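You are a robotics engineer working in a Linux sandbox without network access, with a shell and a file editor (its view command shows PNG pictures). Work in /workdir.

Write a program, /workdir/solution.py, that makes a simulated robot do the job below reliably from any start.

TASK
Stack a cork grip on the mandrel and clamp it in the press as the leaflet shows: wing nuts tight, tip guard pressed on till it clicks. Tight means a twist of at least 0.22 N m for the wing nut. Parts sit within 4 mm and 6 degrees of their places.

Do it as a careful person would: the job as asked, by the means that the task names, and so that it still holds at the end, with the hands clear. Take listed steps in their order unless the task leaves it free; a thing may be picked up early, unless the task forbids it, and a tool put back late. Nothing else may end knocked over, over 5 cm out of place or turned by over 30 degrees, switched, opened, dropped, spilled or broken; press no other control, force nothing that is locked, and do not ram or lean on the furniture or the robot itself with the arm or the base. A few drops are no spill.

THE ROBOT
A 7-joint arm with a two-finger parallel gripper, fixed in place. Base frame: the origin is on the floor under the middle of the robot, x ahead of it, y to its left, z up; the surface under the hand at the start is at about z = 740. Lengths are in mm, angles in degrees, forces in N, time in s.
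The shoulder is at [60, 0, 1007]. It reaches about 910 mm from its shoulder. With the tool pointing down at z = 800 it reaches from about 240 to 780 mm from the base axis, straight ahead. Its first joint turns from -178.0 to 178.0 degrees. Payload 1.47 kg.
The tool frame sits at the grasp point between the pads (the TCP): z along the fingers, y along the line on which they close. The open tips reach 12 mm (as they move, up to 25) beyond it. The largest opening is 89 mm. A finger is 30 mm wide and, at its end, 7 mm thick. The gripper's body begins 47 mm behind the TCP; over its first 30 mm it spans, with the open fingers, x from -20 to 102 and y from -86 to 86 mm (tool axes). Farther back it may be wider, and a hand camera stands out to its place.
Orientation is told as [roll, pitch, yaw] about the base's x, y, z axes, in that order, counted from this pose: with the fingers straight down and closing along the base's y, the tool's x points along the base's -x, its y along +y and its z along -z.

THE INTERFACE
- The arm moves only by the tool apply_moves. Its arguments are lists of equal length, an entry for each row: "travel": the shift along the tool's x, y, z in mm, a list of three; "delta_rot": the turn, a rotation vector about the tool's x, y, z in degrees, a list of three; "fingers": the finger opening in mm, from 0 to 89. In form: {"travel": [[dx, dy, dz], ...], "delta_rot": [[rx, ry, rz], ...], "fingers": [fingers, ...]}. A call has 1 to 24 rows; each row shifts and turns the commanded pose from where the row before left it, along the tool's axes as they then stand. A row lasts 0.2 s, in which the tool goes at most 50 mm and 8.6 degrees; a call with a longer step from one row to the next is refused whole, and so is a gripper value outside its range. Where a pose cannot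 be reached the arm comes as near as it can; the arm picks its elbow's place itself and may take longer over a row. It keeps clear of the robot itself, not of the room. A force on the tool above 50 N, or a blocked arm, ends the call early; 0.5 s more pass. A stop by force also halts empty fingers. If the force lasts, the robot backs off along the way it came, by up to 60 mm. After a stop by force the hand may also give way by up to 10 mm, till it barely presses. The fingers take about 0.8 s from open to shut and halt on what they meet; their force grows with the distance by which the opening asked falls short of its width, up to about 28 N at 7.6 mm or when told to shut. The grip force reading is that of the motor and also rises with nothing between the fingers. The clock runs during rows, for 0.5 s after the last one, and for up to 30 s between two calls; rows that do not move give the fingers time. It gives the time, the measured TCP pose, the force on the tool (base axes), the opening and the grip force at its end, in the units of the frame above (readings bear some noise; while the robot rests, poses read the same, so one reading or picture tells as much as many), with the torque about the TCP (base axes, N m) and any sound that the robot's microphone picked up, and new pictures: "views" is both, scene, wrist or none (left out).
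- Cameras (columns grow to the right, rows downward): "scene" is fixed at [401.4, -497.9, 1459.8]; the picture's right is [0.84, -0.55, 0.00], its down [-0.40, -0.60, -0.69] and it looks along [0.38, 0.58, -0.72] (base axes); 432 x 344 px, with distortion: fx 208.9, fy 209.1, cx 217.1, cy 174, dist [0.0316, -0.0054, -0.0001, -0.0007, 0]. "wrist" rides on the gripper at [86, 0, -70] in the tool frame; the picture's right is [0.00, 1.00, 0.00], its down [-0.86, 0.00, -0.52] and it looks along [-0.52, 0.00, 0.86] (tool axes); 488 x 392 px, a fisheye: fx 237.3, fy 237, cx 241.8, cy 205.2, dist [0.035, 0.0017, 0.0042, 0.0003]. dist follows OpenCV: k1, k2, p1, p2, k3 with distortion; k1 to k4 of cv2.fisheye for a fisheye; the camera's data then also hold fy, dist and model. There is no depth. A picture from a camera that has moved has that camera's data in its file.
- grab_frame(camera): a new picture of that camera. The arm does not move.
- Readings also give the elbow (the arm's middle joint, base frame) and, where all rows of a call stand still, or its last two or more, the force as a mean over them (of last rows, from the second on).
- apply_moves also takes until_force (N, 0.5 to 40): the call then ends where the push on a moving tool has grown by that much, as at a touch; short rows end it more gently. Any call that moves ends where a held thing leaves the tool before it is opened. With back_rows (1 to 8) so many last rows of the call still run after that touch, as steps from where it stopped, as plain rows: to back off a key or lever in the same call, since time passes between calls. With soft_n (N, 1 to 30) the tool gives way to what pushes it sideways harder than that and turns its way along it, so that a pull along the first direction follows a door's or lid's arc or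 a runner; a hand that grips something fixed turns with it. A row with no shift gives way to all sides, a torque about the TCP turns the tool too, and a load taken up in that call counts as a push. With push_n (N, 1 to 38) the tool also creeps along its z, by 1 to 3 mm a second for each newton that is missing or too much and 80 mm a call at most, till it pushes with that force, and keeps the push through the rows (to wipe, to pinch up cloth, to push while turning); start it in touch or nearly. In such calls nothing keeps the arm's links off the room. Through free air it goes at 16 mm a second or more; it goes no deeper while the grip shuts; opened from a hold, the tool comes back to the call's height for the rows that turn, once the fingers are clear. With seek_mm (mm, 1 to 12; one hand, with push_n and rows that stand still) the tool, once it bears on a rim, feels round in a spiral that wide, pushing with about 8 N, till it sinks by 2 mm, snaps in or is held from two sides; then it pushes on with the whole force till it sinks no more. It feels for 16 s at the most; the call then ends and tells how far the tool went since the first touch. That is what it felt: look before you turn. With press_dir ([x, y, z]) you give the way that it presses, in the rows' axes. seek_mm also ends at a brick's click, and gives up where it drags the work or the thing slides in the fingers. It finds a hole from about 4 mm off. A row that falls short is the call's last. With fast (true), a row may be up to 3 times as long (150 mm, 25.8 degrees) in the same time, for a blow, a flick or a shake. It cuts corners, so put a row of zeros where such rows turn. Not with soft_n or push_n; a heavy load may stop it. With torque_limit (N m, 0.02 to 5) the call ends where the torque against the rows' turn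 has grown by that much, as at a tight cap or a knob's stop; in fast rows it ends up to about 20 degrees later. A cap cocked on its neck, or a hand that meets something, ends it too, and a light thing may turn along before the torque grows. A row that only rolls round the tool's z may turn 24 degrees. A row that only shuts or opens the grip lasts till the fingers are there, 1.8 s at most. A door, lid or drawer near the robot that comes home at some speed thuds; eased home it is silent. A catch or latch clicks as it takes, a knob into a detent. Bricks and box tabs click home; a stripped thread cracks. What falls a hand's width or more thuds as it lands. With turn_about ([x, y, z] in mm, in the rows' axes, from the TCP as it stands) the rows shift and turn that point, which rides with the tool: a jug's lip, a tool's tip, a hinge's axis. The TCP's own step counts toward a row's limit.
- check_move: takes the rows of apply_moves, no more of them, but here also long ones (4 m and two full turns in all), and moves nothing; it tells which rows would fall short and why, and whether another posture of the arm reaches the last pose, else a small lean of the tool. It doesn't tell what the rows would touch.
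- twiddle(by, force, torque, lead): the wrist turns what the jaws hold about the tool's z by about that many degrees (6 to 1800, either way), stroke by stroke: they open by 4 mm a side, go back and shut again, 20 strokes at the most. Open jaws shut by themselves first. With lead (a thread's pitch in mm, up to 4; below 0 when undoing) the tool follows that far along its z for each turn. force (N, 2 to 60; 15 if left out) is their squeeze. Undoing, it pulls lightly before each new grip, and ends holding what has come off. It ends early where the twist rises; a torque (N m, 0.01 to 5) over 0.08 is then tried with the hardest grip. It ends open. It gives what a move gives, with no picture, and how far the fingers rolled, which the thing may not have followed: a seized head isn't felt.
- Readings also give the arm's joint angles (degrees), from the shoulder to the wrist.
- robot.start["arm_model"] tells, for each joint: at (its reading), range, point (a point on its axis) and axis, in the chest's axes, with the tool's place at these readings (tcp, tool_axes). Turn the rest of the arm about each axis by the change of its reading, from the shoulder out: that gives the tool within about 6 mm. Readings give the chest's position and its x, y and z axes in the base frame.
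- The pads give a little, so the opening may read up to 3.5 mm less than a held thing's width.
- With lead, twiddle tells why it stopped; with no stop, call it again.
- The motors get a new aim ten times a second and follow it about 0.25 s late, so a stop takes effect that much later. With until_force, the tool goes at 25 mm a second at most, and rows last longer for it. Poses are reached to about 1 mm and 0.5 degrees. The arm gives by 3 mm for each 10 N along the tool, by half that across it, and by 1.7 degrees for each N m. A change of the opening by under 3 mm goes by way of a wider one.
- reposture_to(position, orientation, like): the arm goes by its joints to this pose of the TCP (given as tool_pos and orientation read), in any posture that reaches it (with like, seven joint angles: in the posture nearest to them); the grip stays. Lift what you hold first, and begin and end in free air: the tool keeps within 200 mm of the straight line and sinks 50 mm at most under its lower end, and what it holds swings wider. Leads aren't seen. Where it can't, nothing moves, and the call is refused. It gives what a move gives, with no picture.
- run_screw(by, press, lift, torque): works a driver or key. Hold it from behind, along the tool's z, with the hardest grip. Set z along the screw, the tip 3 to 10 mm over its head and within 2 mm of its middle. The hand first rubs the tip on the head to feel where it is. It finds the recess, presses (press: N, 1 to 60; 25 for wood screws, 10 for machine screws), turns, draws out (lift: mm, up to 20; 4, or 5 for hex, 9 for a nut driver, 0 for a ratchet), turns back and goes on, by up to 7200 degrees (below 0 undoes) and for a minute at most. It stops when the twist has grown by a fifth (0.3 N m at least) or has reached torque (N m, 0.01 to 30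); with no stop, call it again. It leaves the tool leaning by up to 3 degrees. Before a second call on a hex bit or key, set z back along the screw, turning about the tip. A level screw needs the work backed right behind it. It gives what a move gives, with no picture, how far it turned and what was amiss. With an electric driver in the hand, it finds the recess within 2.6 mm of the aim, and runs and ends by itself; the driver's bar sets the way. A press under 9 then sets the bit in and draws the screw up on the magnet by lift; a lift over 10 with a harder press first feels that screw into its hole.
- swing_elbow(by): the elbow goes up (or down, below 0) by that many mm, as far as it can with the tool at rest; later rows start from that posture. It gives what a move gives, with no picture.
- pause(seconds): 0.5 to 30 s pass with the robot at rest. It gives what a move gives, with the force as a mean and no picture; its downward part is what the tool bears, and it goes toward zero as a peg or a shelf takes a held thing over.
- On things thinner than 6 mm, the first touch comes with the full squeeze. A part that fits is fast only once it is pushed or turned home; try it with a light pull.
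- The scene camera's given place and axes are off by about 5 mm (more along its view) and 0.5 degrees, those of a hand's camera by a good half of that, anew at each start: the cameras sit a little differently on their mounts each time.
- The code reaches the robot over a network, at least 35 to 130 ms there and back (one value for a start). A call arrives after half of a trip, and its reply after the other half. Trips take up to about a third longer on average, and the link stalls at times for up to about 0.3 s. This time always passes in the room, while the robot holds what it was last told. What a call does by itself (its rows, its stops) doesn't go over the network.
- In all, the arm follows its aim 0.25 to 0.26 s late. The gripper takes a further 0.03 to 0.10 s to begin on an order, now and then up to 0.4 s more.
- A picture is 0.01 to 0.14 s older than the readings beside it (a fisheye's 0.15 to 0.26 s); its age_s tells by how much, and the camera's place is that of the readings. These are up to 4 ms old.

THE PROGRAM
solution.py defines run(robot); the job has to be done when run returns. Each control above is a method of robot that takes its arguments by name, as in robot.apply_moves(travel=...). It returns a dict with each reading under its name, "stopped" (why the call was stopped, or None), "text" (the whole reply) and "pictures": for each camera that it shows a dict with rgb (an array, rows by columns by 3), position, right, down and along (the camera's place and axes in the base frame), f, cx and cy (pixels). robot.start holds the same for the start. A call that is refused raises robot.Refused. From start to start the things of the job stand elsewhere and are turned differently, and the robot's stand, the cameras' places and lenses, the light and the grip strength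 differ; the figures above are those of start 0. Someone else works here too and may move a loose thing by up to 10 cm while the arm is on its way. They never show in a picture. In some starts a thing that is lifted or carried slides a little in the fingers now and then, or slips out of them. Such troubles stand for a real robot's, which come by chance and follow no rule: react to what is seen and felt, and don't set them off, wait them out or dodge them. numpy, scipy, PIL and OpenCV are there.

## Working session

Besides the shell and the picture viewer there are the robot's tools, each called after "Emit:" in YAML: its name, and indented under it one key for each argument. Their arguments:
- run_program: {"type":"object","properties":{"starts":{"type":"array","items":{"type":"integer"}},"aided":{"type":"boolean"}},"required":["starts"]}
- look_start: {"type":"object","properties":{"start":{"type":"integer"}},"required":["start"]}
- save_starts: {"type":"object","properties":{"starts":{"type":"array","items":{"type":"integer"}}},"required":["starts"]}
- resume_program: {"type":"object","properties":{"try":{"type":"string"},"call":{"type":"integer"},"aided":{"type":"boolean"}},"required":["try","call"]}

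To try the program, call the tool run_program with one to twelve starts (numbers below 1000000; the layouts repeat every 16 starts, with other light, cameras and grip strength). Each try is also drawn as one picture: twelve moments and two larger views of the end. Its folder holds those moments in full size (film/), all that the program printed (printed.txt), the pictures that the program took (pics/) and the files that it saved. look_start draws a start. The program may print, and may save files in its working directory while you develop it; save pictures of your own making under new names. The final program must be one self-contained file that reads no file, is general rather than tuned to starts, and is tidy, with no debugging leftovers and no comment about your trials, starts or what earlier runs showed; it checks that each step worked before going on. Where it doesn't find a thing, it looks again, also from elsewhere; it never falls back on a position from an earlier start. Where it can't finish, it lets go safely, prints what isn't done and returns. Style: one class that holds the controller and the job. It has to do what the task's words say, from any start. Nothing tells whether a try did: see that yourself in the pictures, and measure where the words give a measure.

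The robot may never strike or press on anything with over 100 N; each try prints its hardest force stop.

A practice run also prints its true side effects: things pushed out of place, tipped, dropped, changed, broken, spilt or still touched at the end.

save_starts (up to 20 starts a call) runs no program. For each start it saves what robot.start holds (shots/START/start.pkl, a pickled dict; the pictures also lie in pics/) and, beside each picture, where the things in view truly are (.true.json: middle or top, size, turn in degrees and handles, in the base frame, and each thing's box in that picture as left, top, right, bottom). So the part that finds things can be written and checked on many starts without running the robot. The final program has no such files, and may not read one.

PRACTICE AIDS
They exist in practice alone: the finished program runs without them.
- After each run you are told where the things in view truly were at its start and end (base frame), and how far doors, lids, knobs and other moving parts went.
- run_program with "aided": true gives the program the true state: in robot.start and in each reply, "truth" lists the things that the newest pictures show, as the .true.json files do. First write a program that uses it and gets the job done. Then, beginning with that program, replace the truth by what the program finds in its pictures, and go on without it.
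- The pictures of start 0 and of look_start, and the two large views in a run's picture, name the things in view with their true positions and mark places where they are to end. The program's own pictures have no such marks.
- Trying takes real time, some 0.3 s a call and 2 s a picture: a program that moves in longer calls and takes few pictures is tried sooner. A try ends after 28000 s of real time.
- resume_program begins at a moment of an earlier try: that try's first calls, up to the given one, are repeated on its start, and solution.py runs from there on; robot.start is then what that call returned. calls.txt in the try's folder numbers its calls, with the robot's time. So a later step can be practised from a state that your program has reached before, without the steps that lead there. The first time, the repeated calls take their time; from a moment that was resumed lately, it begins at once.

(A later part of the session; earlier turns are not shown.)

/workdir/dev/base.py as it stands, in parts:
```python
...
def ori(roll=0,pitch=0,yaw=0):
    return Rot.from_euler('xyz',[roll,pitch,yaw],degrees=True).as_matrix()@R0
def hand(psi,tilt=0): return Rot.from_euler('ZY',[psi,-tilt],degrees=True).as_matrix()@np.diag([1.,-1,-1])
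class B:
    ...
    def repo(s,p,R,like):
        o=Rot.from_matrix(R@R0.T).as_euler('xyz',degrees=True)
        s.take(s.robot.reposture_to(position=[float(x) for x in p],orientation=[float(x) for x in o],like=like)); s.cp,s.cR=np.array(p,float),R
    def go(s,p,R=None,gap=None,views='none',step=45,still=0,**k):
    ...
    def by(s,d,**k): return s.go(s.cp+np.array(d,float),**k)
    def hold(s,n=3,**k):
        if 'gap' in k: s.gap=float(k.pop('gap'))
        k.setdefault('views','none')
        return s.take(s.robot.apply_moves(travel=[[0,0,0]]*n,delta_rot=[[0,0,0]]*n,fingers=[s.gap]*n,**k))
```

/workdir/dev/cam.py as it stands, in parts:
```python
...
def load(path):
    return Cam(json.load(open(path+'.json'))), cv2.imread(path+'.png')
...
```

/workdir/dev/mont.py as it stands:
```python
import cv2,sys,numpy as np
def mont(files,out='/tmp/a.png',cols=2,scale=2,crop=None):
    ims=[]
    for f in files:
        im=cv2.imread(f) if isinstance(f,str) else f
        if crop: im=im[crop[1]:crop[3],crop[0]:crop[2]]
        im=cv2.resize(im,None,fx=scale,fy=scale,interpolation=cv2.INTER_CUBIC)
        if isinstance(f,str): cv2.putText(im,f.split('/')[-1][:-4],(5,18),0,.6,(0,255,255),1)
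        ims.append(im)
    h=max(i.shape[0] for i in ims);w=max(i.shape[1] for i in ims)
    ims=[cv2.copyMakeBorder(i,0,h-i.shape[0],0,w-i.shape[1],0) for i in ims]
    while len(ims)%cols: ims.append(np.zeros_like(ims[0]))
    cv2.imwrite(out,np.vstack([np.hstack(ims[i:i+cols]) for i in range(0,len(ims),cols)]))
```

```bash
cd /workdir; cat > /tmp/r.py <<'EOF'
class C(B):
    def take(s,r):
        s.r=r; s.p=np.array(r['tool_pos'],float); s.R=ori(*r['orientation']); return r
def run(robot):
    b=C(robot,89.)
    L=[];M=[]
    def snap(p,psi,th):
        b.go(p,hand(psi,th),views='wrist',still=2); L.append({k:v for k,v in b.r.items() if k!='text'})
    b.repo([450,0,1100],hand(0),[0,-10,0,100,0,90,0])
    def polar(r,a,z): return [r*np.cos(np.radians(a)),r*np.sin(np.radians(a)),z]
    for r,a,th in [(430,0,15),(430,-38,15),(690,-28,24),(720,0,26),(690,28,24),(430,38,15)]:
        snap(polar(r,a,1030),a,th)
    snap([560,130,1000],100,10); snap([600,0,1000],0,0); snap([560,-130,1000],-100,10)
    pickle.dump(L,open('views.pkl','wb'))
    def log(tag): M.append((tag,b.cp.copy(),b.p.copy(),np.degrees(Rot.from_matrix(b.R@b.cR.T).as_rotvec()),b.r['joint angles']))
    b.go([600,30,1010],hand(0)); log('arrive'); b.hold(3); log('hold'); b.hold(5); log('hold')
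    for k in range(2): b.by([0,0,-10],step=2); log('down')
    for d in ([1,0,0],[1,0,0],[1,0,0],[1,0,0],[-1,0,0],[-1,0,0],[-1,0,0],[-1,0,0],[0,1,0],[0,1,0],[0,1,0],[0,1,0],[0,-1,0],[0,-1,0],[0,-1,0],[0,-1,0]): b.by(d); log('side')
    for k in range(3):
        b.by([0,0,8]); log('up'); b.by([0,0,-8],step=1); log('down')
    pickle.dump(M,open('moves.pkl','wb'))
EOF
cat dev/cam.py dev/base.py /tmp/r.py > solution.py
```

```text
(no output)
```

Emit:
run_program:
  starts: [8,9,10,11,12,13,14,15,5]
  aided: true

```text
start 8: the program ran to its end; ended at 60 s after 37 calls; force stops 0; side effects: none; picture: runs/024_start8/film.png
truly, at the start (base frame, mm): steel mandrel middle [731.0, 198.0, 851.0], turned 90.0 degrees; black cork ring middle [562.0, 269.0, 746.0], turned 78.0 degrees; red cork ring middle [615.0, -367.0, 746.0], turned -162.0 degrees; plain cork ring middle [628.0, 293.0, 746.0], turned -74.0 degrees; plain cork ring middle [528.0, 59.0, 746.0], turned 166.0 degrees; long cork ring middle [512.0, -42.0, 753.0], turned -8.0 degrees; green cork ring middle [594.0, -245.0, 746.0], turned -55.0 degrees; long cork ring middle [650.0, 180.0, 753.0], turned 2.0 degrees; plain cork ring middle [764.0, 309.0, 746.0], turned -79.0 degrees; red cork ring middle [654.0, -243.0, 746.0], turned 149.0 degrees; black cork ring middle [540.0, 176.0, 746.0], turned -147.0 degrees; press bar middle [527.0, -301.0, 747.0], turned 92.0 degrees; wing nut middle [861.0, 36.0, 750.0], turned -154.0 degrees; wing nut middle [445.0, -195.0, 750.0], turned -142.0 degrees; tip guard middle [665.0, -331.0, 749.0], turned 94.0 degrees
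truly, at the end (base frame, mm): steel mandrel middle [731.0, 198.0, 851.0], turned 90.0 degrees; black cork ring middle [562.0, 269.0, 746.0], turned 78.0 degrees; red cork ring middle [615.0, -367.0, 746.0], turned -162.0 degrees; plain cork ring middle [628.0, 293.0, 746.0], turned -74.0 degrees; plain cork ring middle [528.0, 59.0, 746.0], turned 166.0 degrees; long cork ring middle [512.0, -42.0, 753.0], turned -8.0 degrees; green cork ring middle [594.0, -245.0, 746.0], turned -55.0 degrees; long cork ring middle [650.0, 180.0, 753.0], turned 2.0 degrees; plain cork ring middle [764.0, 309.0, 746.0], turned -79.0 degrees; red cork ring middle [654.0, -243.0, 746.0], turned 149.0 degrees; black cork ring middle [540.0, 176.0, 746.0], turned -147.0 degrees; press bar middle [527.0, -301.0, 747.0], turned 92.0 degrees; wing nut middle [861.0, 36.0, 750.0], turned -154.0 degrees; wing nut middle [445.0, -195.0, 750.0], turned -142.0 degrees; tip guard middle [665.0, -331.0, 749.0], turned 94.0 degrees; cork grip leaflet middle [917.0, -238.0, 873.0], turned -90.0 degrees

start 9: the program ran to its end; ended at 57 s after 37 calls; force stops 0; side effects: none; picture: runs/024_start9/film.png
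truly, at the start (base frame, mm): steel mandrel middle [731.0, 148.0, 851.0], turned 90.0 degrees; black cork ring middle [474.0, 299.0, 746.0], turned 47.0 degrees; red cork ring middle [736.0, -362.0, 746.0], turned 13.0 degrees; plain cork ring middle [474.0, -134.0, 746.0], turned 176.0 degrees; plain cork ring middle [418.0, 90.0, 746.0], turned 92.0 degrees; long cork ring middle [491.0, 195.0, 753.0], turned -9.0 degrees; green cork ring middle [536.0, -188.0, 746.0], turned -138.0 degrees; long cork ring middle [749.0, 40.0, 753.0], turned -118.0 degrees; plain cork ring middle [540.0, 383.0, 746.0], turned 88.0 degrees; red cork ring middle [652.0, -362.0, 746.0], turned 119.0 degrees; black cork ring middle [806.0, -23.0, 746.0], turned 1.0 degrees; press bar middle [718.0, -139.0, 747.0], turned 66.0 degrees; wing nut middle [570.0, 171.0, 750.0], turned -53.0 degrees; wing nut middle [434.0, -444.0, 750.0], turned 137.0 degrees; tip guard middle [736.0, -25.0, 749.0], turned -42.0 degrees
truly, at the end (base frame, mm): steel mandrel middle [731.0, 148.0, 851.0], turned 90.0 degrees; black cork ring middle [474.0, 299.0, 746.0], turned 47.0 degrees; red cork ring middle [736.0, -362.0, 746.0], turned 13.0 degrees; plain cork ring middle [474.0, -134.0, 746.0], turned 176.0 degrees; plain cork ring middle [418.0, 90.0, 746.0], turned 92.0 degrees; long cork ring middle [491.0, 195.0, 753.0], turned -9.0 degrees; green cork ring middle [536.0, -188.0, 746.0], turned -138.0 degrees; long cork ring middle [749.0, 40.0, 753.0], turned -118.0 degrees; plain cork ring middle [540.0, 383.0, 746.0], turned 88.0 degrees; red cork ring middle [652.0, -362.0, 746.0], turned 119.0 degrees; black cork ring middle [806.0, -23.0, 746.0], turned 1.0 degrees; press bar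 middle [718.0, -139.0, 747.0], turned 66.0 degrees; wing nut middle [570.0, 171.0, 750.0], turned -53.0 degrees; wing nut middle [434.0, -444.0, 750.0], turned 137.0 degrees; tip guard middle [736.0, -25.0, 749.0], turned -42.0 degrees

start 10: the program ran to its end; ended at 56 s after 37 calls; force stops 0; side effects: none; picture: runs/024_start10/film.png
truly, at the start (base frame, mm): steel mandrel middle [731.0, 48.0, 851.0], turned 90.0 degrees; black cork ring middle [806.0, -77.0, 746.0], turned -10.0 degrees; red cork ring middle [663.0, -153.0, 746.0], turned 91.0 degrees; plain cork ring middle [804.0, 260.0, 746.0], turned 67.0 degrees; plain cork ring middle [754.0, -202.0, 746.0], turned 75.0 degrees; long cork ring middle [745.0, -32.0, 753.0], turned 55.0 degrees; green cork ring middle [400.0, -40.0, 746.0], turned 164.0 degrees; long cork ring middle [515.0, 16.0, 753.0], turned 2.0 degrees; plain cork ring middle [505.0, 116.0, 746.0], turned 156.0 degrees; red cork ring middle [471.0, -407.0, 746.0], turned 71.0 degrees; black cork ring middle [483.0, -86.0, 746.0], turned 140.0 degrees; press bar middle [431.0, -235.0, 747.0], turned -7.0 degrees; wing nut middle [591.0, 210.0, 750.0], turned -35.0 degrees; wing nut middle [578.0, -314.0, 750.0], turned 44.0 degrees; tip guard middle [504.0, -455.0, 749.0], turned -49.0 degrees
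truly, at the end (base frame, mm): steel mandrel middle [731.0, 48.0, 851.0], turned 90.0 degrees; black cork ring middle [806.0, -77.0, 746.0], turned -10.0 degrees; red cork ring middle [663.0, -153.0, 746.0], turned 91.0 degrees; plain cork ring middle [804.0, 260.0, 746.0], turned 67.0 degrees; plain cork ring middle [754.0, -202.0, 746.0], turned 75.0 degrees; long cork ring middle [745.0, -32.0, 753.0], turned 55.0 degrees; green cork ring middle [400.0, -40.0, 746.0], turned 164.0 degrees; long cork ring middle [515.0, 16.0, 753.0], turned 2.0 degrees; plain cork ring middle [505.0, 116.0, 746.0], turned 156.0 degrees; red cork ring middle [471.0, -407.0, 746.0], turned 71.0 degrees; black cork ring middle [483.0, -86.0, 746.0], turned 140.0 degrees; press bar middle [431.0, -235.0, 747.0], turned -7.0 degrees; wing nut middle [591.0, 210.0, 750.0], turned -35.0 degrees; wing nut middle [578.0, -314.0, 750.0], turned 44.0 degrees; tip guard middle [504.0, -455.0, 749.0], turned -49.0 degrees

start 11: the program ran to its end; ended at 59 s after 37 calls; force stops 0; side effects: none; picture: runs/024_start11/film.png
truly, at the start (base frame, mm): steel mandrel middle [731.0, 98.0, 851.0], turned 90.0 degrees; black cork ring middle [404.0, 17.0, 746.0], turned -104.0 degrees; red cork ring middle [725.0, -216.0, 746.0], turned 133.0 degrees; plain cork ring middle [530.0, -169.0, 746.0], turned 124.0 degrees; plain cork ring middle [484.0, -74.0, 746.0], turned 61.0 degrees; long cork ring middle [586.0, 246.0, 753.0], turned -139.0 degrees; green cork ring middle [498.0, 32.0, 746.0], turned 11.0 degrees; long cork ring middle [635.0, 131.0, 753.0], turned 112.0 degrees; plain cork ring middle [751.0, 299.0, 746.0], turned 80.0 degrees; red cork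 ring middle [518.0, -490.0, 746.0], turned -31.0 degrees; black cork ring middle [798.0, 180.0, 746.0], turned 13.0 degrees; press bar middle [644.0, -406.0, 747.0], turned 86.0 degrees; wing nut middle [726.0, -59.0, 750.0], turned -128.0 degrees; wing nut middle [461.0, -392.0, 750.0], turned -81.0 degrees; tip guard middle [609.0, -245.0, 749.0], turned 99.0 degrees
truly, at the end (base frame, mm): steel mandrel middle [731.0, 98.0, 851.0], turned 90.0 degrees; black cork ring middle [404.0, 17.0, 746.0], turned -104.0 degrees; red cork ring middle [725.0, -216.0, 746.0], turned 133.0 degrees; plain cork ring middle [530.0, -169.0, 746.0], turned 124.0 degrees; plain cork ring middle [484.0, -74.0, 746.0], turned 61.0 degrees; long cork ring middle [586.0, 246.0, 753.0], turned -139.0 degrees; green cork ring middle [498.0, 32.0, 746.0], turned 11.0 degrees; long cork ring middle [635.0, 131.0, 753.0], turned 112.0 degrees; plain cork ring middle [751.0, 299.0, 746.0], turned 80.0 degrees; red cork ring middle [518.0, -490.0, 746.0], turned -31.0 degrees; black cork ring middle [798.0, 180.0, 746.0], turned 13.0 degrees; press bar middle [644.0, -406.0, 747.0], turned 86.0 degrees; wing nut middle [726.0, -59.0, 750.0], turned -128.0 degrees; wing nut middle [461.0, -392.0, 750.0], turned -81.0 degrees; tip guard middle [609.0, -245.0, 749.0], turned 99.0 degrees

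start 12: the program ran to its end; ended at 58 s after 37 calls; force stops 0; side effects: none; picture: runs/024_start12/film.png
truly, at the start (base frame, mm): steel mandrel middle [781.0, 148.0, 851.0], turned 90.0 degrees; black cork ring middle [724.0, 269.0, 746.0], turned -137.0 degrees; red cork ring middle [782.0, -250.0, 746.0], turned -70.0 degrees; plain cork ring middle [547.0, -10.0, 746.0], turned -167.0 degrees; plain cork ring middle [731.0, -165.0, 746.0], turned -46.0 degrees; long cork ring middle [873.0, 235.0, 753.0], turned -176.0 degrees; green cork ring middle [610.0, -220.0, 746.0], turned -85.0 degrees; long cork ring middle [653.0, 185.0, 753.0], turned -129.0 degrees; plain cork ring middle [452.0, 20.0, 746.0], turned 45.0 degrees; red cork ring middle [703.0, -306.0, 746.0], turned 113.0 degrees; black cork ring middle [673.0, 370.0, 746.0], turned -107.0 degrees; press bar middle [809.0, -86.0, 747.0], turned -91.0 degrees; wing nut middle [741.0, 78.0, 750.0], turned -151.0 degrees; wing nut middle [544.0, -279.0, 750.0], turned -157.0 degrees; tip guard middle [643.0, -365.0, 749.0], turned -135.0 degrees
truly, at the end (base frame, mm): steel mandrel middle [781.0, 148.0, 851.0], turned 90.0 degrees; black cork ring middle [724.0, 269.0, 746.0], turned -137.0 degrees; red cork ring middle [782.0, -250.0, 746.0], turned -70.0 degrees; plain cork ring middle [547.0, -10.0, 746.0], turned -167.0 degrees; plain cork ring middle [731.0, -165.0, 746.0], turned -46.0 degrees; long cork ring middle [873.0, 235.0, 753.0], turned -176.0 degrees; green cork ring middle [610.0, -220.0, 746.0], turned -85.0 degrees; long cork ring middle [653.0, 185.0, 753.0], turned -129.0 degrees; plain cork ring middle [452.0, 20.0, 746.0], turned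 45.0 degrees; red cork ring middle [703.0, -306.0, 746.0], turned 113.0 degrees; black cork ring middle [673.0, 370.0, 746.0], turned -107.0 degrees; press bar middle [809.0, -86.0, 747.0], turned -91.0 degrees; wing nut middle [741.0, 78.0, 750.0], turned -151.0 degrees; wing nut middle [544.0, -279.0, 750.0], turned -157.0 degrees; tip guard middle [643.0, -365.0, 749.0], turned -135.0 degrees

start 13: the program ran to its end; ended at 60 s after 37 calls; force stops 0; side effects: none; picture: runs/024_start13/film.png
truly, at the start (base frame, mm): steel mandrel middle [731.0, 48.0, 851.0], turned 90.0 degrees; black cork ring middle [529.0, -43.0, 746.0], turned 5.0 degrees; red cork ring middle [441.0, -410.0, 746.0], turned -82.0 degrees; plain cork ring middle [693.0, -82.0, 746.0], turned -29.0 degrees; plain cork ring middle [455.0, -475.0, 746.0], turned -75.0 degrees; long cork ring middle [774.0, 194.0, 753.0], turned 81.0 degrees; green cork ring middle [453.0, -281.0, 746.0], turned -174.0 degrees; long cork ring middle [712.0, 219.0, 753.0], turned -135.0 degrees; plain cork ring middle [462.0, 229.0, 746.0], turned -157.0 degrees; red cork ring middle [722.0, -178.0, 746.0], turned -47.0 degrees; black cork ring middle [662.0, 42.0, 746.0], turned 47.0 degrees; press bar middle [588.0, -312.0, 747.0], turned 7.0 degrees; wing nut middle [885.0, 66.0, 750.0], turned -65.0 degrees; wing nut middle [511.0, -422.0, 750.0], turned -74.0 degrees; tip guard middle [668.0, -390.0, 749.0], turned -111.0 degrees
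truly, at the end (base frame, mm): steel mandrel middle [731.0, 48.0, 851.0], turned 90.0 degrees; black cork ring middle [529.0, -43.0, 746.0], turned 5.0 degrees; red cork ring middle [441.0, -410.0, 746.0], turned -82.0 degrees; plain cork ring middle [693.0, -82.0, 746.0], turned -29.0 degrees; plain cork ring middle [455.0, -475.0, 746.0], turned -75.0 degrees; long cork ring middle [774.0, 194.0, 753.0], turned 81.0 degrees; green cork ring middle [453.0, -281.0, 746.0], turned -174.0 degrees; long cork ring middle [712.0, 219.0, 753.0], turned -135.0 degrees; plain cork ring middle [462.0, 229.0, 746.0], turned -157.0 degrees; red cork ring middle [722.0, -178.0, 746.0], turned -47.0 degrees; black cork ring middle [662.0, 42.0, 746.0], turned 47.0 degrees; press bar middle [588.0, -312.0, 747.0], turned 7.0 degrees; wing nut middle [885.0, 66.0, 750.0], turned -65.0 degrees; wing nut middle [511.0, -422.0, 750.0], turned -74.0 degrees; tip guard middle [668.0, -390.0, 749.0], turned -111.0 degrees

start 14: the program ran to its end; ended at 57 s after 37 calls; force stops 0; side effects: none; picture: runs/024_start14/film.png
truly, at the start (base frame, mm): steel mandrel middle [731.0, -2.0, 851.0], turned 90.0 degrees; black cork ring middle [592.0, 73.0, 746.0], turned 132.0 degrees; red cork ring middle [426.0, -159.0, 746.0], turned 178.0 degrees; plain cork ring middle [882.0, 170.0, 746.0], turned -77.0 degrees; plain cork ring middle [362.0, -363.0, 746.0], turned -39.0 degrees; long cork ring middle [650.0, 183.0, 753.0], turned 178.0 degrees; green cork ring middle [476.0, -79.0, 746.0], turned -136.0 degrees; long cork ring middle [529.0, -219.0, 753.0], turned 85.0 degrees; plain cork ring middle [357.0, 29.0, 746.0], turned 98.0 degrees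; red cork ring middle [673.0, -367.0, 746.0], turned 118.0 degrees; black cork ring middle [833.0, 33.0, 746.0], turned -175.0 degrees; press bar middle [818.0, -176.0, 747.0], turned 2.0 degrees; wing nut middle [360.0, -70.0, 750.0], turned 98.0 degrees; wing nut middle [650.0, -286.0, 750.0], turned -172.0 degrees; tip guard middle [377.0, -457.0, 749.0], turned 108.0 degrees
truly, at the end (base frame, mm): steel mandrel middle [731.0, -2.0, 851.0], turned 90.0 degrees; black cork ring middle [592.0, 73.0, 746.0], turned 132.0 degrees; red cork ring middle [426.0, -159.0, 746.0], turned 178.0 degrees; plain cork ring middle [882.0, 170.0, 746.0], turned -77.0 degrees; plain cork ring middle [362.0, -363.0, 746.0], turned -39.0 degrees; long cork ring middle [650.0, 183.0, 753.0], turned 178.0 degrees; green cork ring middle [476.0, -79.0, 746.0], turned -136.0 degrees; long cork ring middle [529.0, -219.0, 753.0], turned 85.0 degrees; plain cork ring middle [357.0, 29.0, 746.0], turned 98.0 degrees; red cork ring middle [673.0, -367.0, 746.0], turned 118.0 degrees; black cork ring middle [833.0, 33.0, 746.0], turned -175.0 degrees; press bar middle [818.0, -176.0, 747.0], turned 2.0 degrees; wing nut middle [360.0, -70.0, 750.0], turned 98.0 degrees; wing nut middle [650.0, -286.0, 750.0], turned -172.0 degrees; tip guard middle [377.0, -457.0, 749.0], turned 108.0 degrees

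start 15: the program ran to its end; ended at 59 s after 37 calls; force stops 0; side effects: none; picture: runs/024_start15/film.png
truly, at the start (base frame, mm): steel mandrel middle [781.0, 98.0, 851.0], turned 90.0 degrees; black cork ring middle [821.0, -82.0, 746.0], turned 12.0 degrees; red cork ring middle [591.0, -212.0, 746.0], turned 45.0 degrees; plain cork ring middle [561.0, -17.0, 746.0], turned 14.0 degrees; plain cork ring middle [723.0, -240.0, 746.0], turned 29.0 degrees; long cork ring middle [522.0, 157.0, 753.0], turned 99.0 degrees; green cork ring middle [578.0, 78.0, 746.0], turned -38.0 degrees; long cork ring middle [763.0, 23.0, 753.0], turned 48.0 degrees; plain cork ring middle [807.0, 264.0, 746.0], turned -61.0 degrees; red cork ring middle [507.0, -433.0, 746.0], turned 93.0 degrees; black cork ring middle [521.0, -104.0, 746.0], turned 45.0 degrees; press bar middle [638.0, -388.0, 747.0], turned 65.0 degrees; wing nut middle [651.0, 253.0, 750.0], turned 58.0 degrees; wing nut middle [415.0, -281.0, 750.0], turned 136.0 degrees; tip guard middle [774.0, -131.0, 749.0], turned 37.0 degrees
truly, at the end (base frame, mm): steel mandrel middle [781.0, 98.0, 851.0], turned 90.0 degrees; black cork ring middle [821.0, -82.0, 746.0], turned 12.0 degrees; red cork ring middle [591.0, -212.0, 746.0], turned 45.0 degrees; plain cork ring middle [561.0, -17.0, 746.0], turned 14.0 degrees; plain cork ring middle [723.0, -240.0, 746.0], turned 29.0 degrees; long cork ring middle [522.0, 157.0, 753.0], turned 99.0 degrees; green cork ring middle [578.0, 78.0, 746.0], turned -38.0 degrees; long cork ring middle [763.0, 23.0, 753.0], turned 48.0 degrees; plain cork ring middle [807.0, 264.0, 746.0], turned -61.0 degrees; red cork ring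 middle [507.0, -433.0, 746.0], turned 93.0 degrees; black cork ring middle [521.0, -104.0, 746.0], turned 45.0 degrees; press bar middle [638.0, -388.0, 747.0], turned 65.0 degrees; wing nut middle [651.0, 253.0, 750.0], turned 58.0 degrees; wing nut middle [415.0, -281.0, 750.0], turned 136.0 degrees; tip guard middle [774.0, -131.0, 749.0], turned 37.0 degrees

start 5: the program ran to its end; ended at 59 s after 37 calls; force stops 0; side effects: none; picture: runs/024_start5/film.png
truly, at the start (base frame, mm): steel mandrel middle [731.0, 98.0, 851.0], turned 90.0 degrees; black cork ring middle [494.0, 293.0, 746.0], turned 136.0 degrees; red cork ring middle [589.0, -390.0, 746.0], turned -65.0 degrees; plain cork ring middle [711.0, 209.0, 746.0], turned 126.0 degrees; plain cork ring middle [674.0, -176.0, 746.0], turned -110.0 degrees; long cork ring middle [638.0, 165.0, 753.0], turned 15.0 degrees; green cork ring middle [799.0, -84.0, 746.0], turned 0.0 degrees; long cork ring middle [735.0, -34.0, 753.0], turned -71.0 degrees; plain cork ring middle [499.0, 83.0, 746.0], turned -154.0 degrees; red cork ring middle [536.0, -294.0, 746.0], turned -171.0 degrees; black cork ring middle [788.0, 151.0, 746.0], turned -66.0 degrees; press bar middle [405.0, -162.0, 747.0], turned 133.0 degrees; wing nut middle [492.0, 17.0, 750.0], turned 110.0 degrees; wing nut middle [712.0, -117.0, 750.0], turned -58.0 degrees
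truly, at the end (base frame, mm): steel mandrel middle [731.0, 98.0, 851.0], turned 90.0 degrees; black cork ring middle [494.0, 293.0, 746.0], turned 136.0 degrees; red cork ring middle [589.0, -390.0, 746.0], turned -65.0 degrees; plain cork ring middle [711.0, 209.0, 746.0], turned 126.0 degrees; plain cork ring middle [674.0, -176.0, 746.0], turned -110.0 degrees; long cork ring middle [638.0, 165.0, 753.0], turned 15.0 degrees; green cork ring middle [799.0, -84.0, 746.0], turned 0.0 degrees; long cork ring middle [735.0, -34.0, 753.0], turned -71.0 degrees; plain cork ring middle [499.0, 83.0, 746.0], turned -154.0 degrees; red cork ring middle [536.0, -294.0, 746.0], turned -171.0 degrees; black cork ring middle [788.0, 151.0, 746.0], turned -66.0 degrees; press bar middle [405.0, -162.0, 747.0], turned 133.0 degrees; wing nut middle [492.0, 17.0, 750.0], turned 110.0 degrees; wing nut middle [712.0, -117.0, 750.0], turned -58.0 degrees; tip guard middle [663.0, -114.0, 749.0], turned 137.0 degrees
```

```bash
cd /workdir; python - <<'EOF'
import pickle,numpy as np
np.set_printoptions(precision=1,suppress=True,linewidth=220)
for s in (5,8,9,10,11,12,13,14,15):
    M=pickle.load(open(f'runs/024_start{s}/moves.pkl','rb'))
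    E=np.array([m[2]-m[1] for m in M]); A=np.array([m[3] for m in M])
    print(s,'mean',E.mean(0),'std',E.std(0).round(2).tolist(),'rot',A.mean(0),A.std(0).round(2).tolist())
    if s==5:
        for k in range(3): print(E[:,k])
EOF
```

```text
5 mean [-0.4  0.2 -0.1] std [0.4, 0.59, 0.4] rot [ 0.1  0.1 -0. ] [0.05, 0.03, 0.04]
[ 0.4  0.2  0.3 -0.5 -0.3 -0.5  0.  -0.1  0.1 -0.4 -0.8  0.2 -0.1 -0.7 -0.5 -0.7 -1.2 -0.7 -0.5 -0.1 -0.6 -0.7 -1.1 -0.5 -0.4 -0.4 -0.2]
[-0.4 -0.4 -0.4  0.2  1.1  0.1  0.9  0.4  0.9  0.3  0.   0.   0.7 -0.2  0.1  0.7  0.9  0.2  0.  -0.6 -0.3 -0.3 -0.4 -1.4  1.   0.9  0.5]
[-0.5 -0.4 -0.4 -0.5  0.1  0.2  0.4  0.6 -0.8 -0.5 -0.7 -0.6  0.3 -1.1  0.2 -0.1  0.   0.  -0.1  0.1 -0.1 -0.1  0.1  0.1  0.3 -0.4  0. ]
8 mean [-0.4  0.2 -0.2] std [0.75, 0.55, 0.6] rot [ 0.1 -0.   0.2] [0.02, 0.05, 0.0]
9 mean [-0.3  0.5 -0.1] std [0.52, 0.45, 0.31] rot [0.1 0.  0.2] [0.02, 0.02, 0.02]
10 mean [-0.1  0.2 -0.2] std [0.54, 0.44, 0.26] rot [0.1 0.1 0.1] [0.0, 0.03, 0.04]
11 mean [-0.2  0.4 -0.1] std [0.52, 0.46, 0.35] rot [-0.   0.2  0. ] [0.02, 0.06, 0.02]
12 mean [0.1 0.5 0.2] std [0.64, 0.31, 0.48] rot [ 0.1 -0.1  0. ] [0.0, 0.06, 0.0]
13 mean [-0.3  0.5 -0.1] std [0.34, 0.38, 0.34] rot [-0.   0.  -0.1] [0.0, 0.04, 0.05]
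14 mean [-0.2  0.3 -0.3] std [0.42, 0.53, 0.46] rot [ 0.   0.2 -0.2] [0.0, 0.03, 0.04]
15 mean [-0.1  0.4 -0.1] std [0.32, 0.33, 0.32] rot [ 0. -0.  0.] [0.0, 0.03, 0.0]
```

```bash
cd /workdir; mkdir -p data; for s in 0 1 2 3 4 6 7; do cp runs/023_start$s/views.pkl data/s$s.pkl; done; for s in 5 8 9 10 11 12 13 14 15; do cp runs/024_start$s/views.pkl data/s$s.pkl; done; python - <<'EOF'
import pickle,numpy as np,sys,cv2
sys.path.insert(0,'dev')
from mont import mont
np.set_printoptions(precision=2,suppress=True,linewidth=220)
for s in (5,0):
  for r in pickle.load(open(f'data/s{s}.pkl','rb'))[3:]:
    print(r['tool_pos'],r['chest position'],np.round(r['chest axes'][2],4),r['pictures']['wrist']['age_s'])
print(repr(r['pictures']['wrist']['right'].tolist()),r['pictures']['wrist']['position'].tolist())
L=pickle.load(open('data/s5.pkl','rb'))
mont([np.ascontiguousarray(r['pictures']['wrist']['rgb'][...,::-1]) for r in L],cols=3,scale=1.05)
EOF
```

```text
[722.0, -2.6, 1028.8] [0.0, 0.0, 1007.0] [0. 0. 1.] 0.161
[608.8, 320.8, 1029.1] [0.0, 0.0, 1007.0] [0. 0. 1.] 0.188
[339.3, 267.6, 1030.4] [0.0, 0.0, 1007.0] [0. 0. 1.] 0.183
[556.3, 130.8, 999.6] [0.0, 0.0, 1007.0] [0. 0. 1.] 0.177
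[598.8, -0.1, 1001.1] [0.0, 0.0, 1007.0] [0. 0. 1.] 0.17
[560.8, -129.3, 1000.1] [0.0, 0.0, 1007.0] [0. 0. 1.] 0.187
[718.9, -0.8, 1030.2] [0.0, -0.1, 1006.9] [0. 0. 1.] 0.172
[609.0, 324.3, 1030.9] [0.0, -0.1, 1006.9] [0. 0. 1.] 0.154
[338.2, 266.3, 1029.3] [0.0, -0.1, 1006.9] [0. 0. 1.] 0.179
[560.5, 131.4, 999.7] [0.0, -0.1, 1006.9] [0. 0. 1.] 0.17
[599.2, 0.7, 1000.0] [0.0, -0.1, 1006.9] [0. 0. 1.] 0.161
[560.1, -130.1, 999.0] [0.0, -0.1, 1006.9] [0. 0. 1.] 0.152
[-0.9848, 0.1736, -0.0013] [547.7, -202.6, 1082.3]
```

View /tmp/a.png

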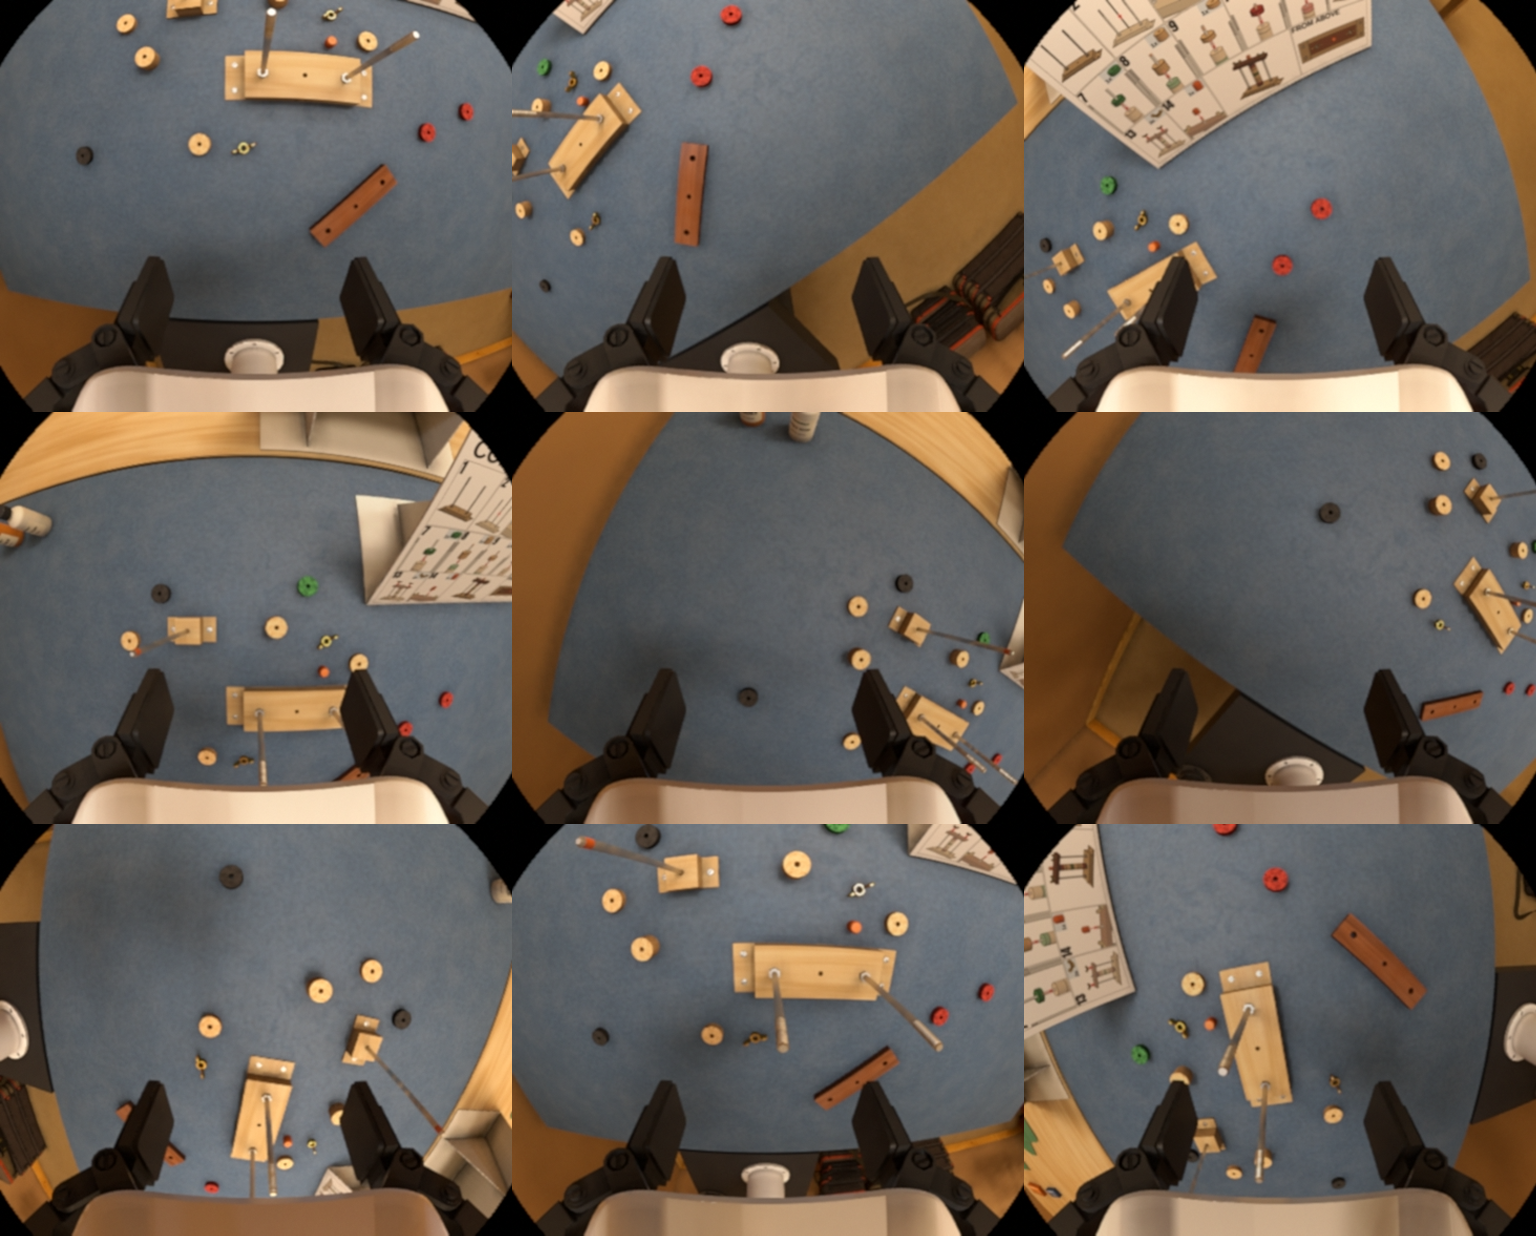

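```bash
cd /workdir; cat > dev/v1.py <<'EOF'
import numpy as np, cv2, pickle
from types import SimpleNamespace as Thing
from scipy.spatial.transform import Rotation
TABLE=740.
DOWN=np.diag([-1.,1.,-1.])
def turn(v): return Rotation.from_rotvec(v,degrees=True).as_matrix()
MOUNT_P=np.array([86.15,0,-69.65]); MOUNT_R=Rotation.from_euler('xyz',[0.06,31.13,-89.97],degrees=True).as_matrix()
def make_view(r):
    d=r['pictures']['wrist']
    v=Thing(rgb=d['rgb'],f=np.array([d['f'],d['fy']]),c=np.array([d['cx'],d['cy']]),k=np.array(d['dist']),p=np.array(r['tool_pos']),R=np.array([d['right'],d['down'],d['along']]).T@MOUNT_R,gap=r['finger_gap'])
    place(v,np.zeros(6)); return v
def place(v,x):
    v.eye=v.p+v.R@(MOUNT_P+x[:3]); v.axes=turn(x[3:6])@MOUNT_R@v.R.T
def project(v,P):
    q=(P-v.eye)@v.axes.T; r=np.hypot(q[...,0],q[...,1]); t=np.arctan2(r,q[...,2]); t2=t*t
    t=t*(1+t2*(v.k[0]+t2*(v.k[1]+t2*(v.k[2]+t2*v.k[3]))))
    return q[...,:2]*(t/np.maximum(r,1e-9))[...,None]*v.f+v.c
def tip_z(gap): return 55*np.sqrt(1-((gap/2-8.2)/55)**2)-30
def hand_boxes(gap):
    g=gap/2; t=tip_z(gap); w=min(86,g+46)
    B=[[-37,37,-52,52,-160,-47],[-57,-30,-17,17,-122,-82],[72,105,-22,22,-100,-65],[30,90,-20,20,-150,-90]]
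    for s in (1,-1):
        for x,a,b,z0,z1 in [(15,g,g+7.5,t-14,t),(15,g,g+15,t-42,t-14),(16,g+5,g+27,t-55,t-33),(16,g+12,w,-75,t-50)]:
            B.append([-x,x,*sorted((s*a,s*b)),z0,z1])
    return np.array(B,float)
def hand_mask(v):
    m=np.zeros(v.rgb.shape[:2],np.uint8)
    g=np.stack(np.meshgrid(*[np.linspace(0,1,5)]*3),-1).reshape(-1,3)
    B=hand_boxes(v.gap)
    for b in B[4:]:
        uv=project(v,(b[::2]+g*(b[1::2]-b[::2]))@v.R.T+v.p)
        cv2.fillConvexPoly(m,cv2.convexHull(uv.astype(np.int32)),1)
    uv=project(v,np.array([0,0,-20.])@v.R.T+v.p)
    m[335:]=1
    return cv2.dilate(m,np.ones((5,5),np.uint8))
def load(s):
    L=pickle.load(open(f'/workdir/data/s{s}.pkl','rb'))
    T={}
    for r in L:
        for o in r['truth']: T[tuple(o['centre'])]=o
    return [make_view(r) for r in L],list(T.values())
EOF
cd dev; python - <<'EOF'
from v1 import *
from mont import mont
ims=[]
for s in (1,2,6,9,10,13):
    V,T=load(s); v=V[0]
    im=np.ascontiguousarray(v.rgb[...,::-1]); c,_=cv2.findContours(hand_mask(v),cv2.RETR_LIST,cv2.CHAIN_APPROX_NONE); cv2.drawContours(im,c,-1,(0,255,0),1); ims.append(im)
    print(s,v.f,v.c,v.k,v.rgb.shape)
mont(ims,cols=3,scale=1.05)
EOF
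```

```text
1 [237.3 237. ] [241.8 205.2] [0.035  0.0017 0.0042 0.0003] (392, 488, 3)
2 [237.3 237. ] [241.8 205.2] [0.035  0.0017 0.0042 0.0003] (392, 488, 3)
6 [237.3 237. ] [241.8 205.2] [0.035  0.0017 0.0042 0.0003] (392, 488, 3)
9 [237.3 237. ] [241.8 205.2] [0.035  0.0017 0.0042 0.0003] (392, 488, 3)
10 [237.3 237. ] [241.8 205.2] [0.035  0.0017 0.0042 0.0003] (392, 488, 3)
13 [237.3 237. ] [241.8 205.2] [0.035  0.0017 0.0042 0.0003] (392, 488, 3)
```

View /tmp/a.png

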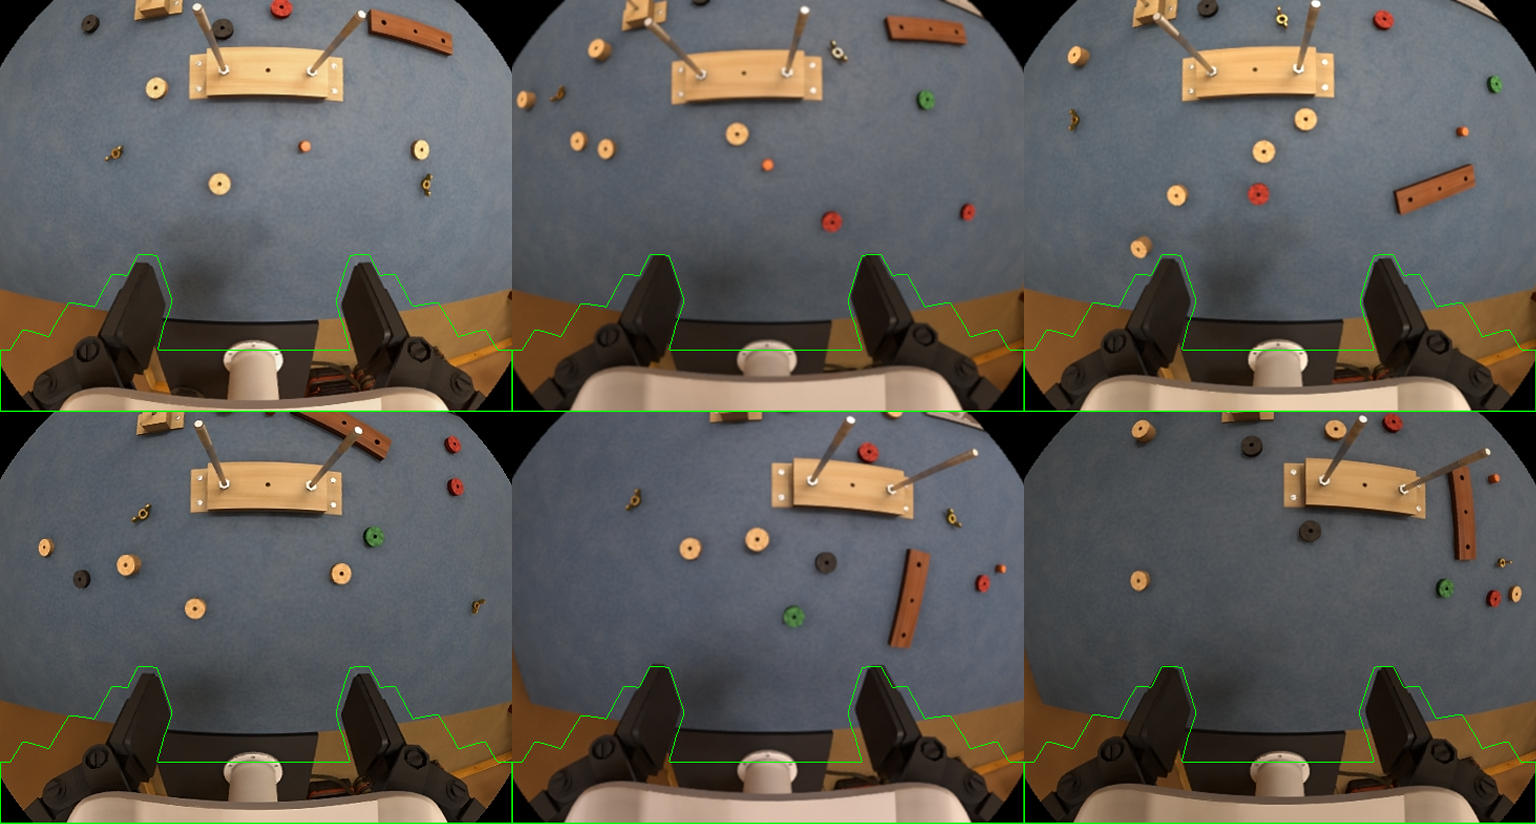

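```bash
cd /workdir; cat >> dev/v1.py <<'EOF'
CELL=2.
GX,GY=np.meshgrid(np.arange(190,1010,CELL),np.arange(-660,660,CELL),indexing='ij')
def sample(img,uv,mode=cv2.INTER_LINEAR):
    return cv2.remap(img,uv.astype(np.float32),None,mode,borderMode=cv2.BORDER_REPLICATE)
def clear_pixels(v):
    h,w=v.rgb.shape[:2]; Y,X=np.mgrid[:h,:w]
    ok=(hand_mask(v)==0)&(np.hypot(X-v.c[0],Y-v.c[1])<255)
    ok[0]=ok[-1]=False; ok[:,0]=ok[:,-1]=False
    return ok
def overhead(v,z=750.):
    P=np.dstack([GX,GY,np.full_like(GX,z)]); uv=project(v,P)
    d=P-v.eye; steep=-d[...,2]/np.linalg.norm(d,axis=-1)
    ok=(sample(clear_pixels(v).astype(np.uint8),uv,cv2.INTER_NEAREST)>0)&(steep>.6)
    L=np.log(sample(cv2.GaussianBlur(v.rgb.astype(np.float32),(0,0),.6),uv)+8)
    core=ok&(GX>280)&(GX<880)&(abs(GY)<500)
    L-=np.median(L[core],axis=0)
    chroma=L-L.mean(-1,keepdims=True)
    hue=np.linalg.norm(chroma,axis=-1)
    w=(ok&(hue<.12)).astype(np.float32); light=L.mean(-1)
    blur=lambda a:cv2.blur(cv2.blur(a,(25,25)),(25,25))
    level=blur(light*w)/(blur(w)+1e-3)
    L-=level[...,None]
    odd=np.maximum(hue/.2,abs(light-level)/.3)
    return L,odd,ok,steep
def consensus(V):
    M=[overhead(v) for v in V]
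    ok=np.array([m[2] for m in M]); n=ok.sum(0)
    odd=np.sort(np.where(ok,[m[1] for m in M],99),axis=0)
    odd=np.take_along_axis(odd,((n-1).clip(0)//3)[None],0)[0]; odd[n==0]=0
    L=np.sort(np.where(ok[...,None],[m[0] for m in M],99),axis=0)
    L=(np.take_along_axis(L,((n-1).clip(0)//2)[None,...,None],0)[0]+np.take_along_axis(L,(n//2).clip(0,len(V)-1)[None,...,None],0)[0])/2; L[n==0]=0
    return L,odd,n
EOF
cd dev; python - <<'EOF'
from v1 import *
from mont import mont
import time
ims=[]
for s in (1,12,14):
    V,T=load(s); t=time.time(); L,odd,n=consensus(V); print(time.time()-t)
    ims.append(np.clip(np.exp(L[...,::-1])*[90,80,70],0,255).astype(np.uint8)[::-1,::-1])
    ims.append(np.dstack([np.clip(odd*100,0,255),(odd>1)*120+n*10,np.clip(odd*100,0,255)]).astype(np.uint8)[::-1,::-1])
mont(ims,cols=2,scale=1.1)
EOF
```

```text
0.6560583114624023
0.5875060558319092
0.6834189891815186
```

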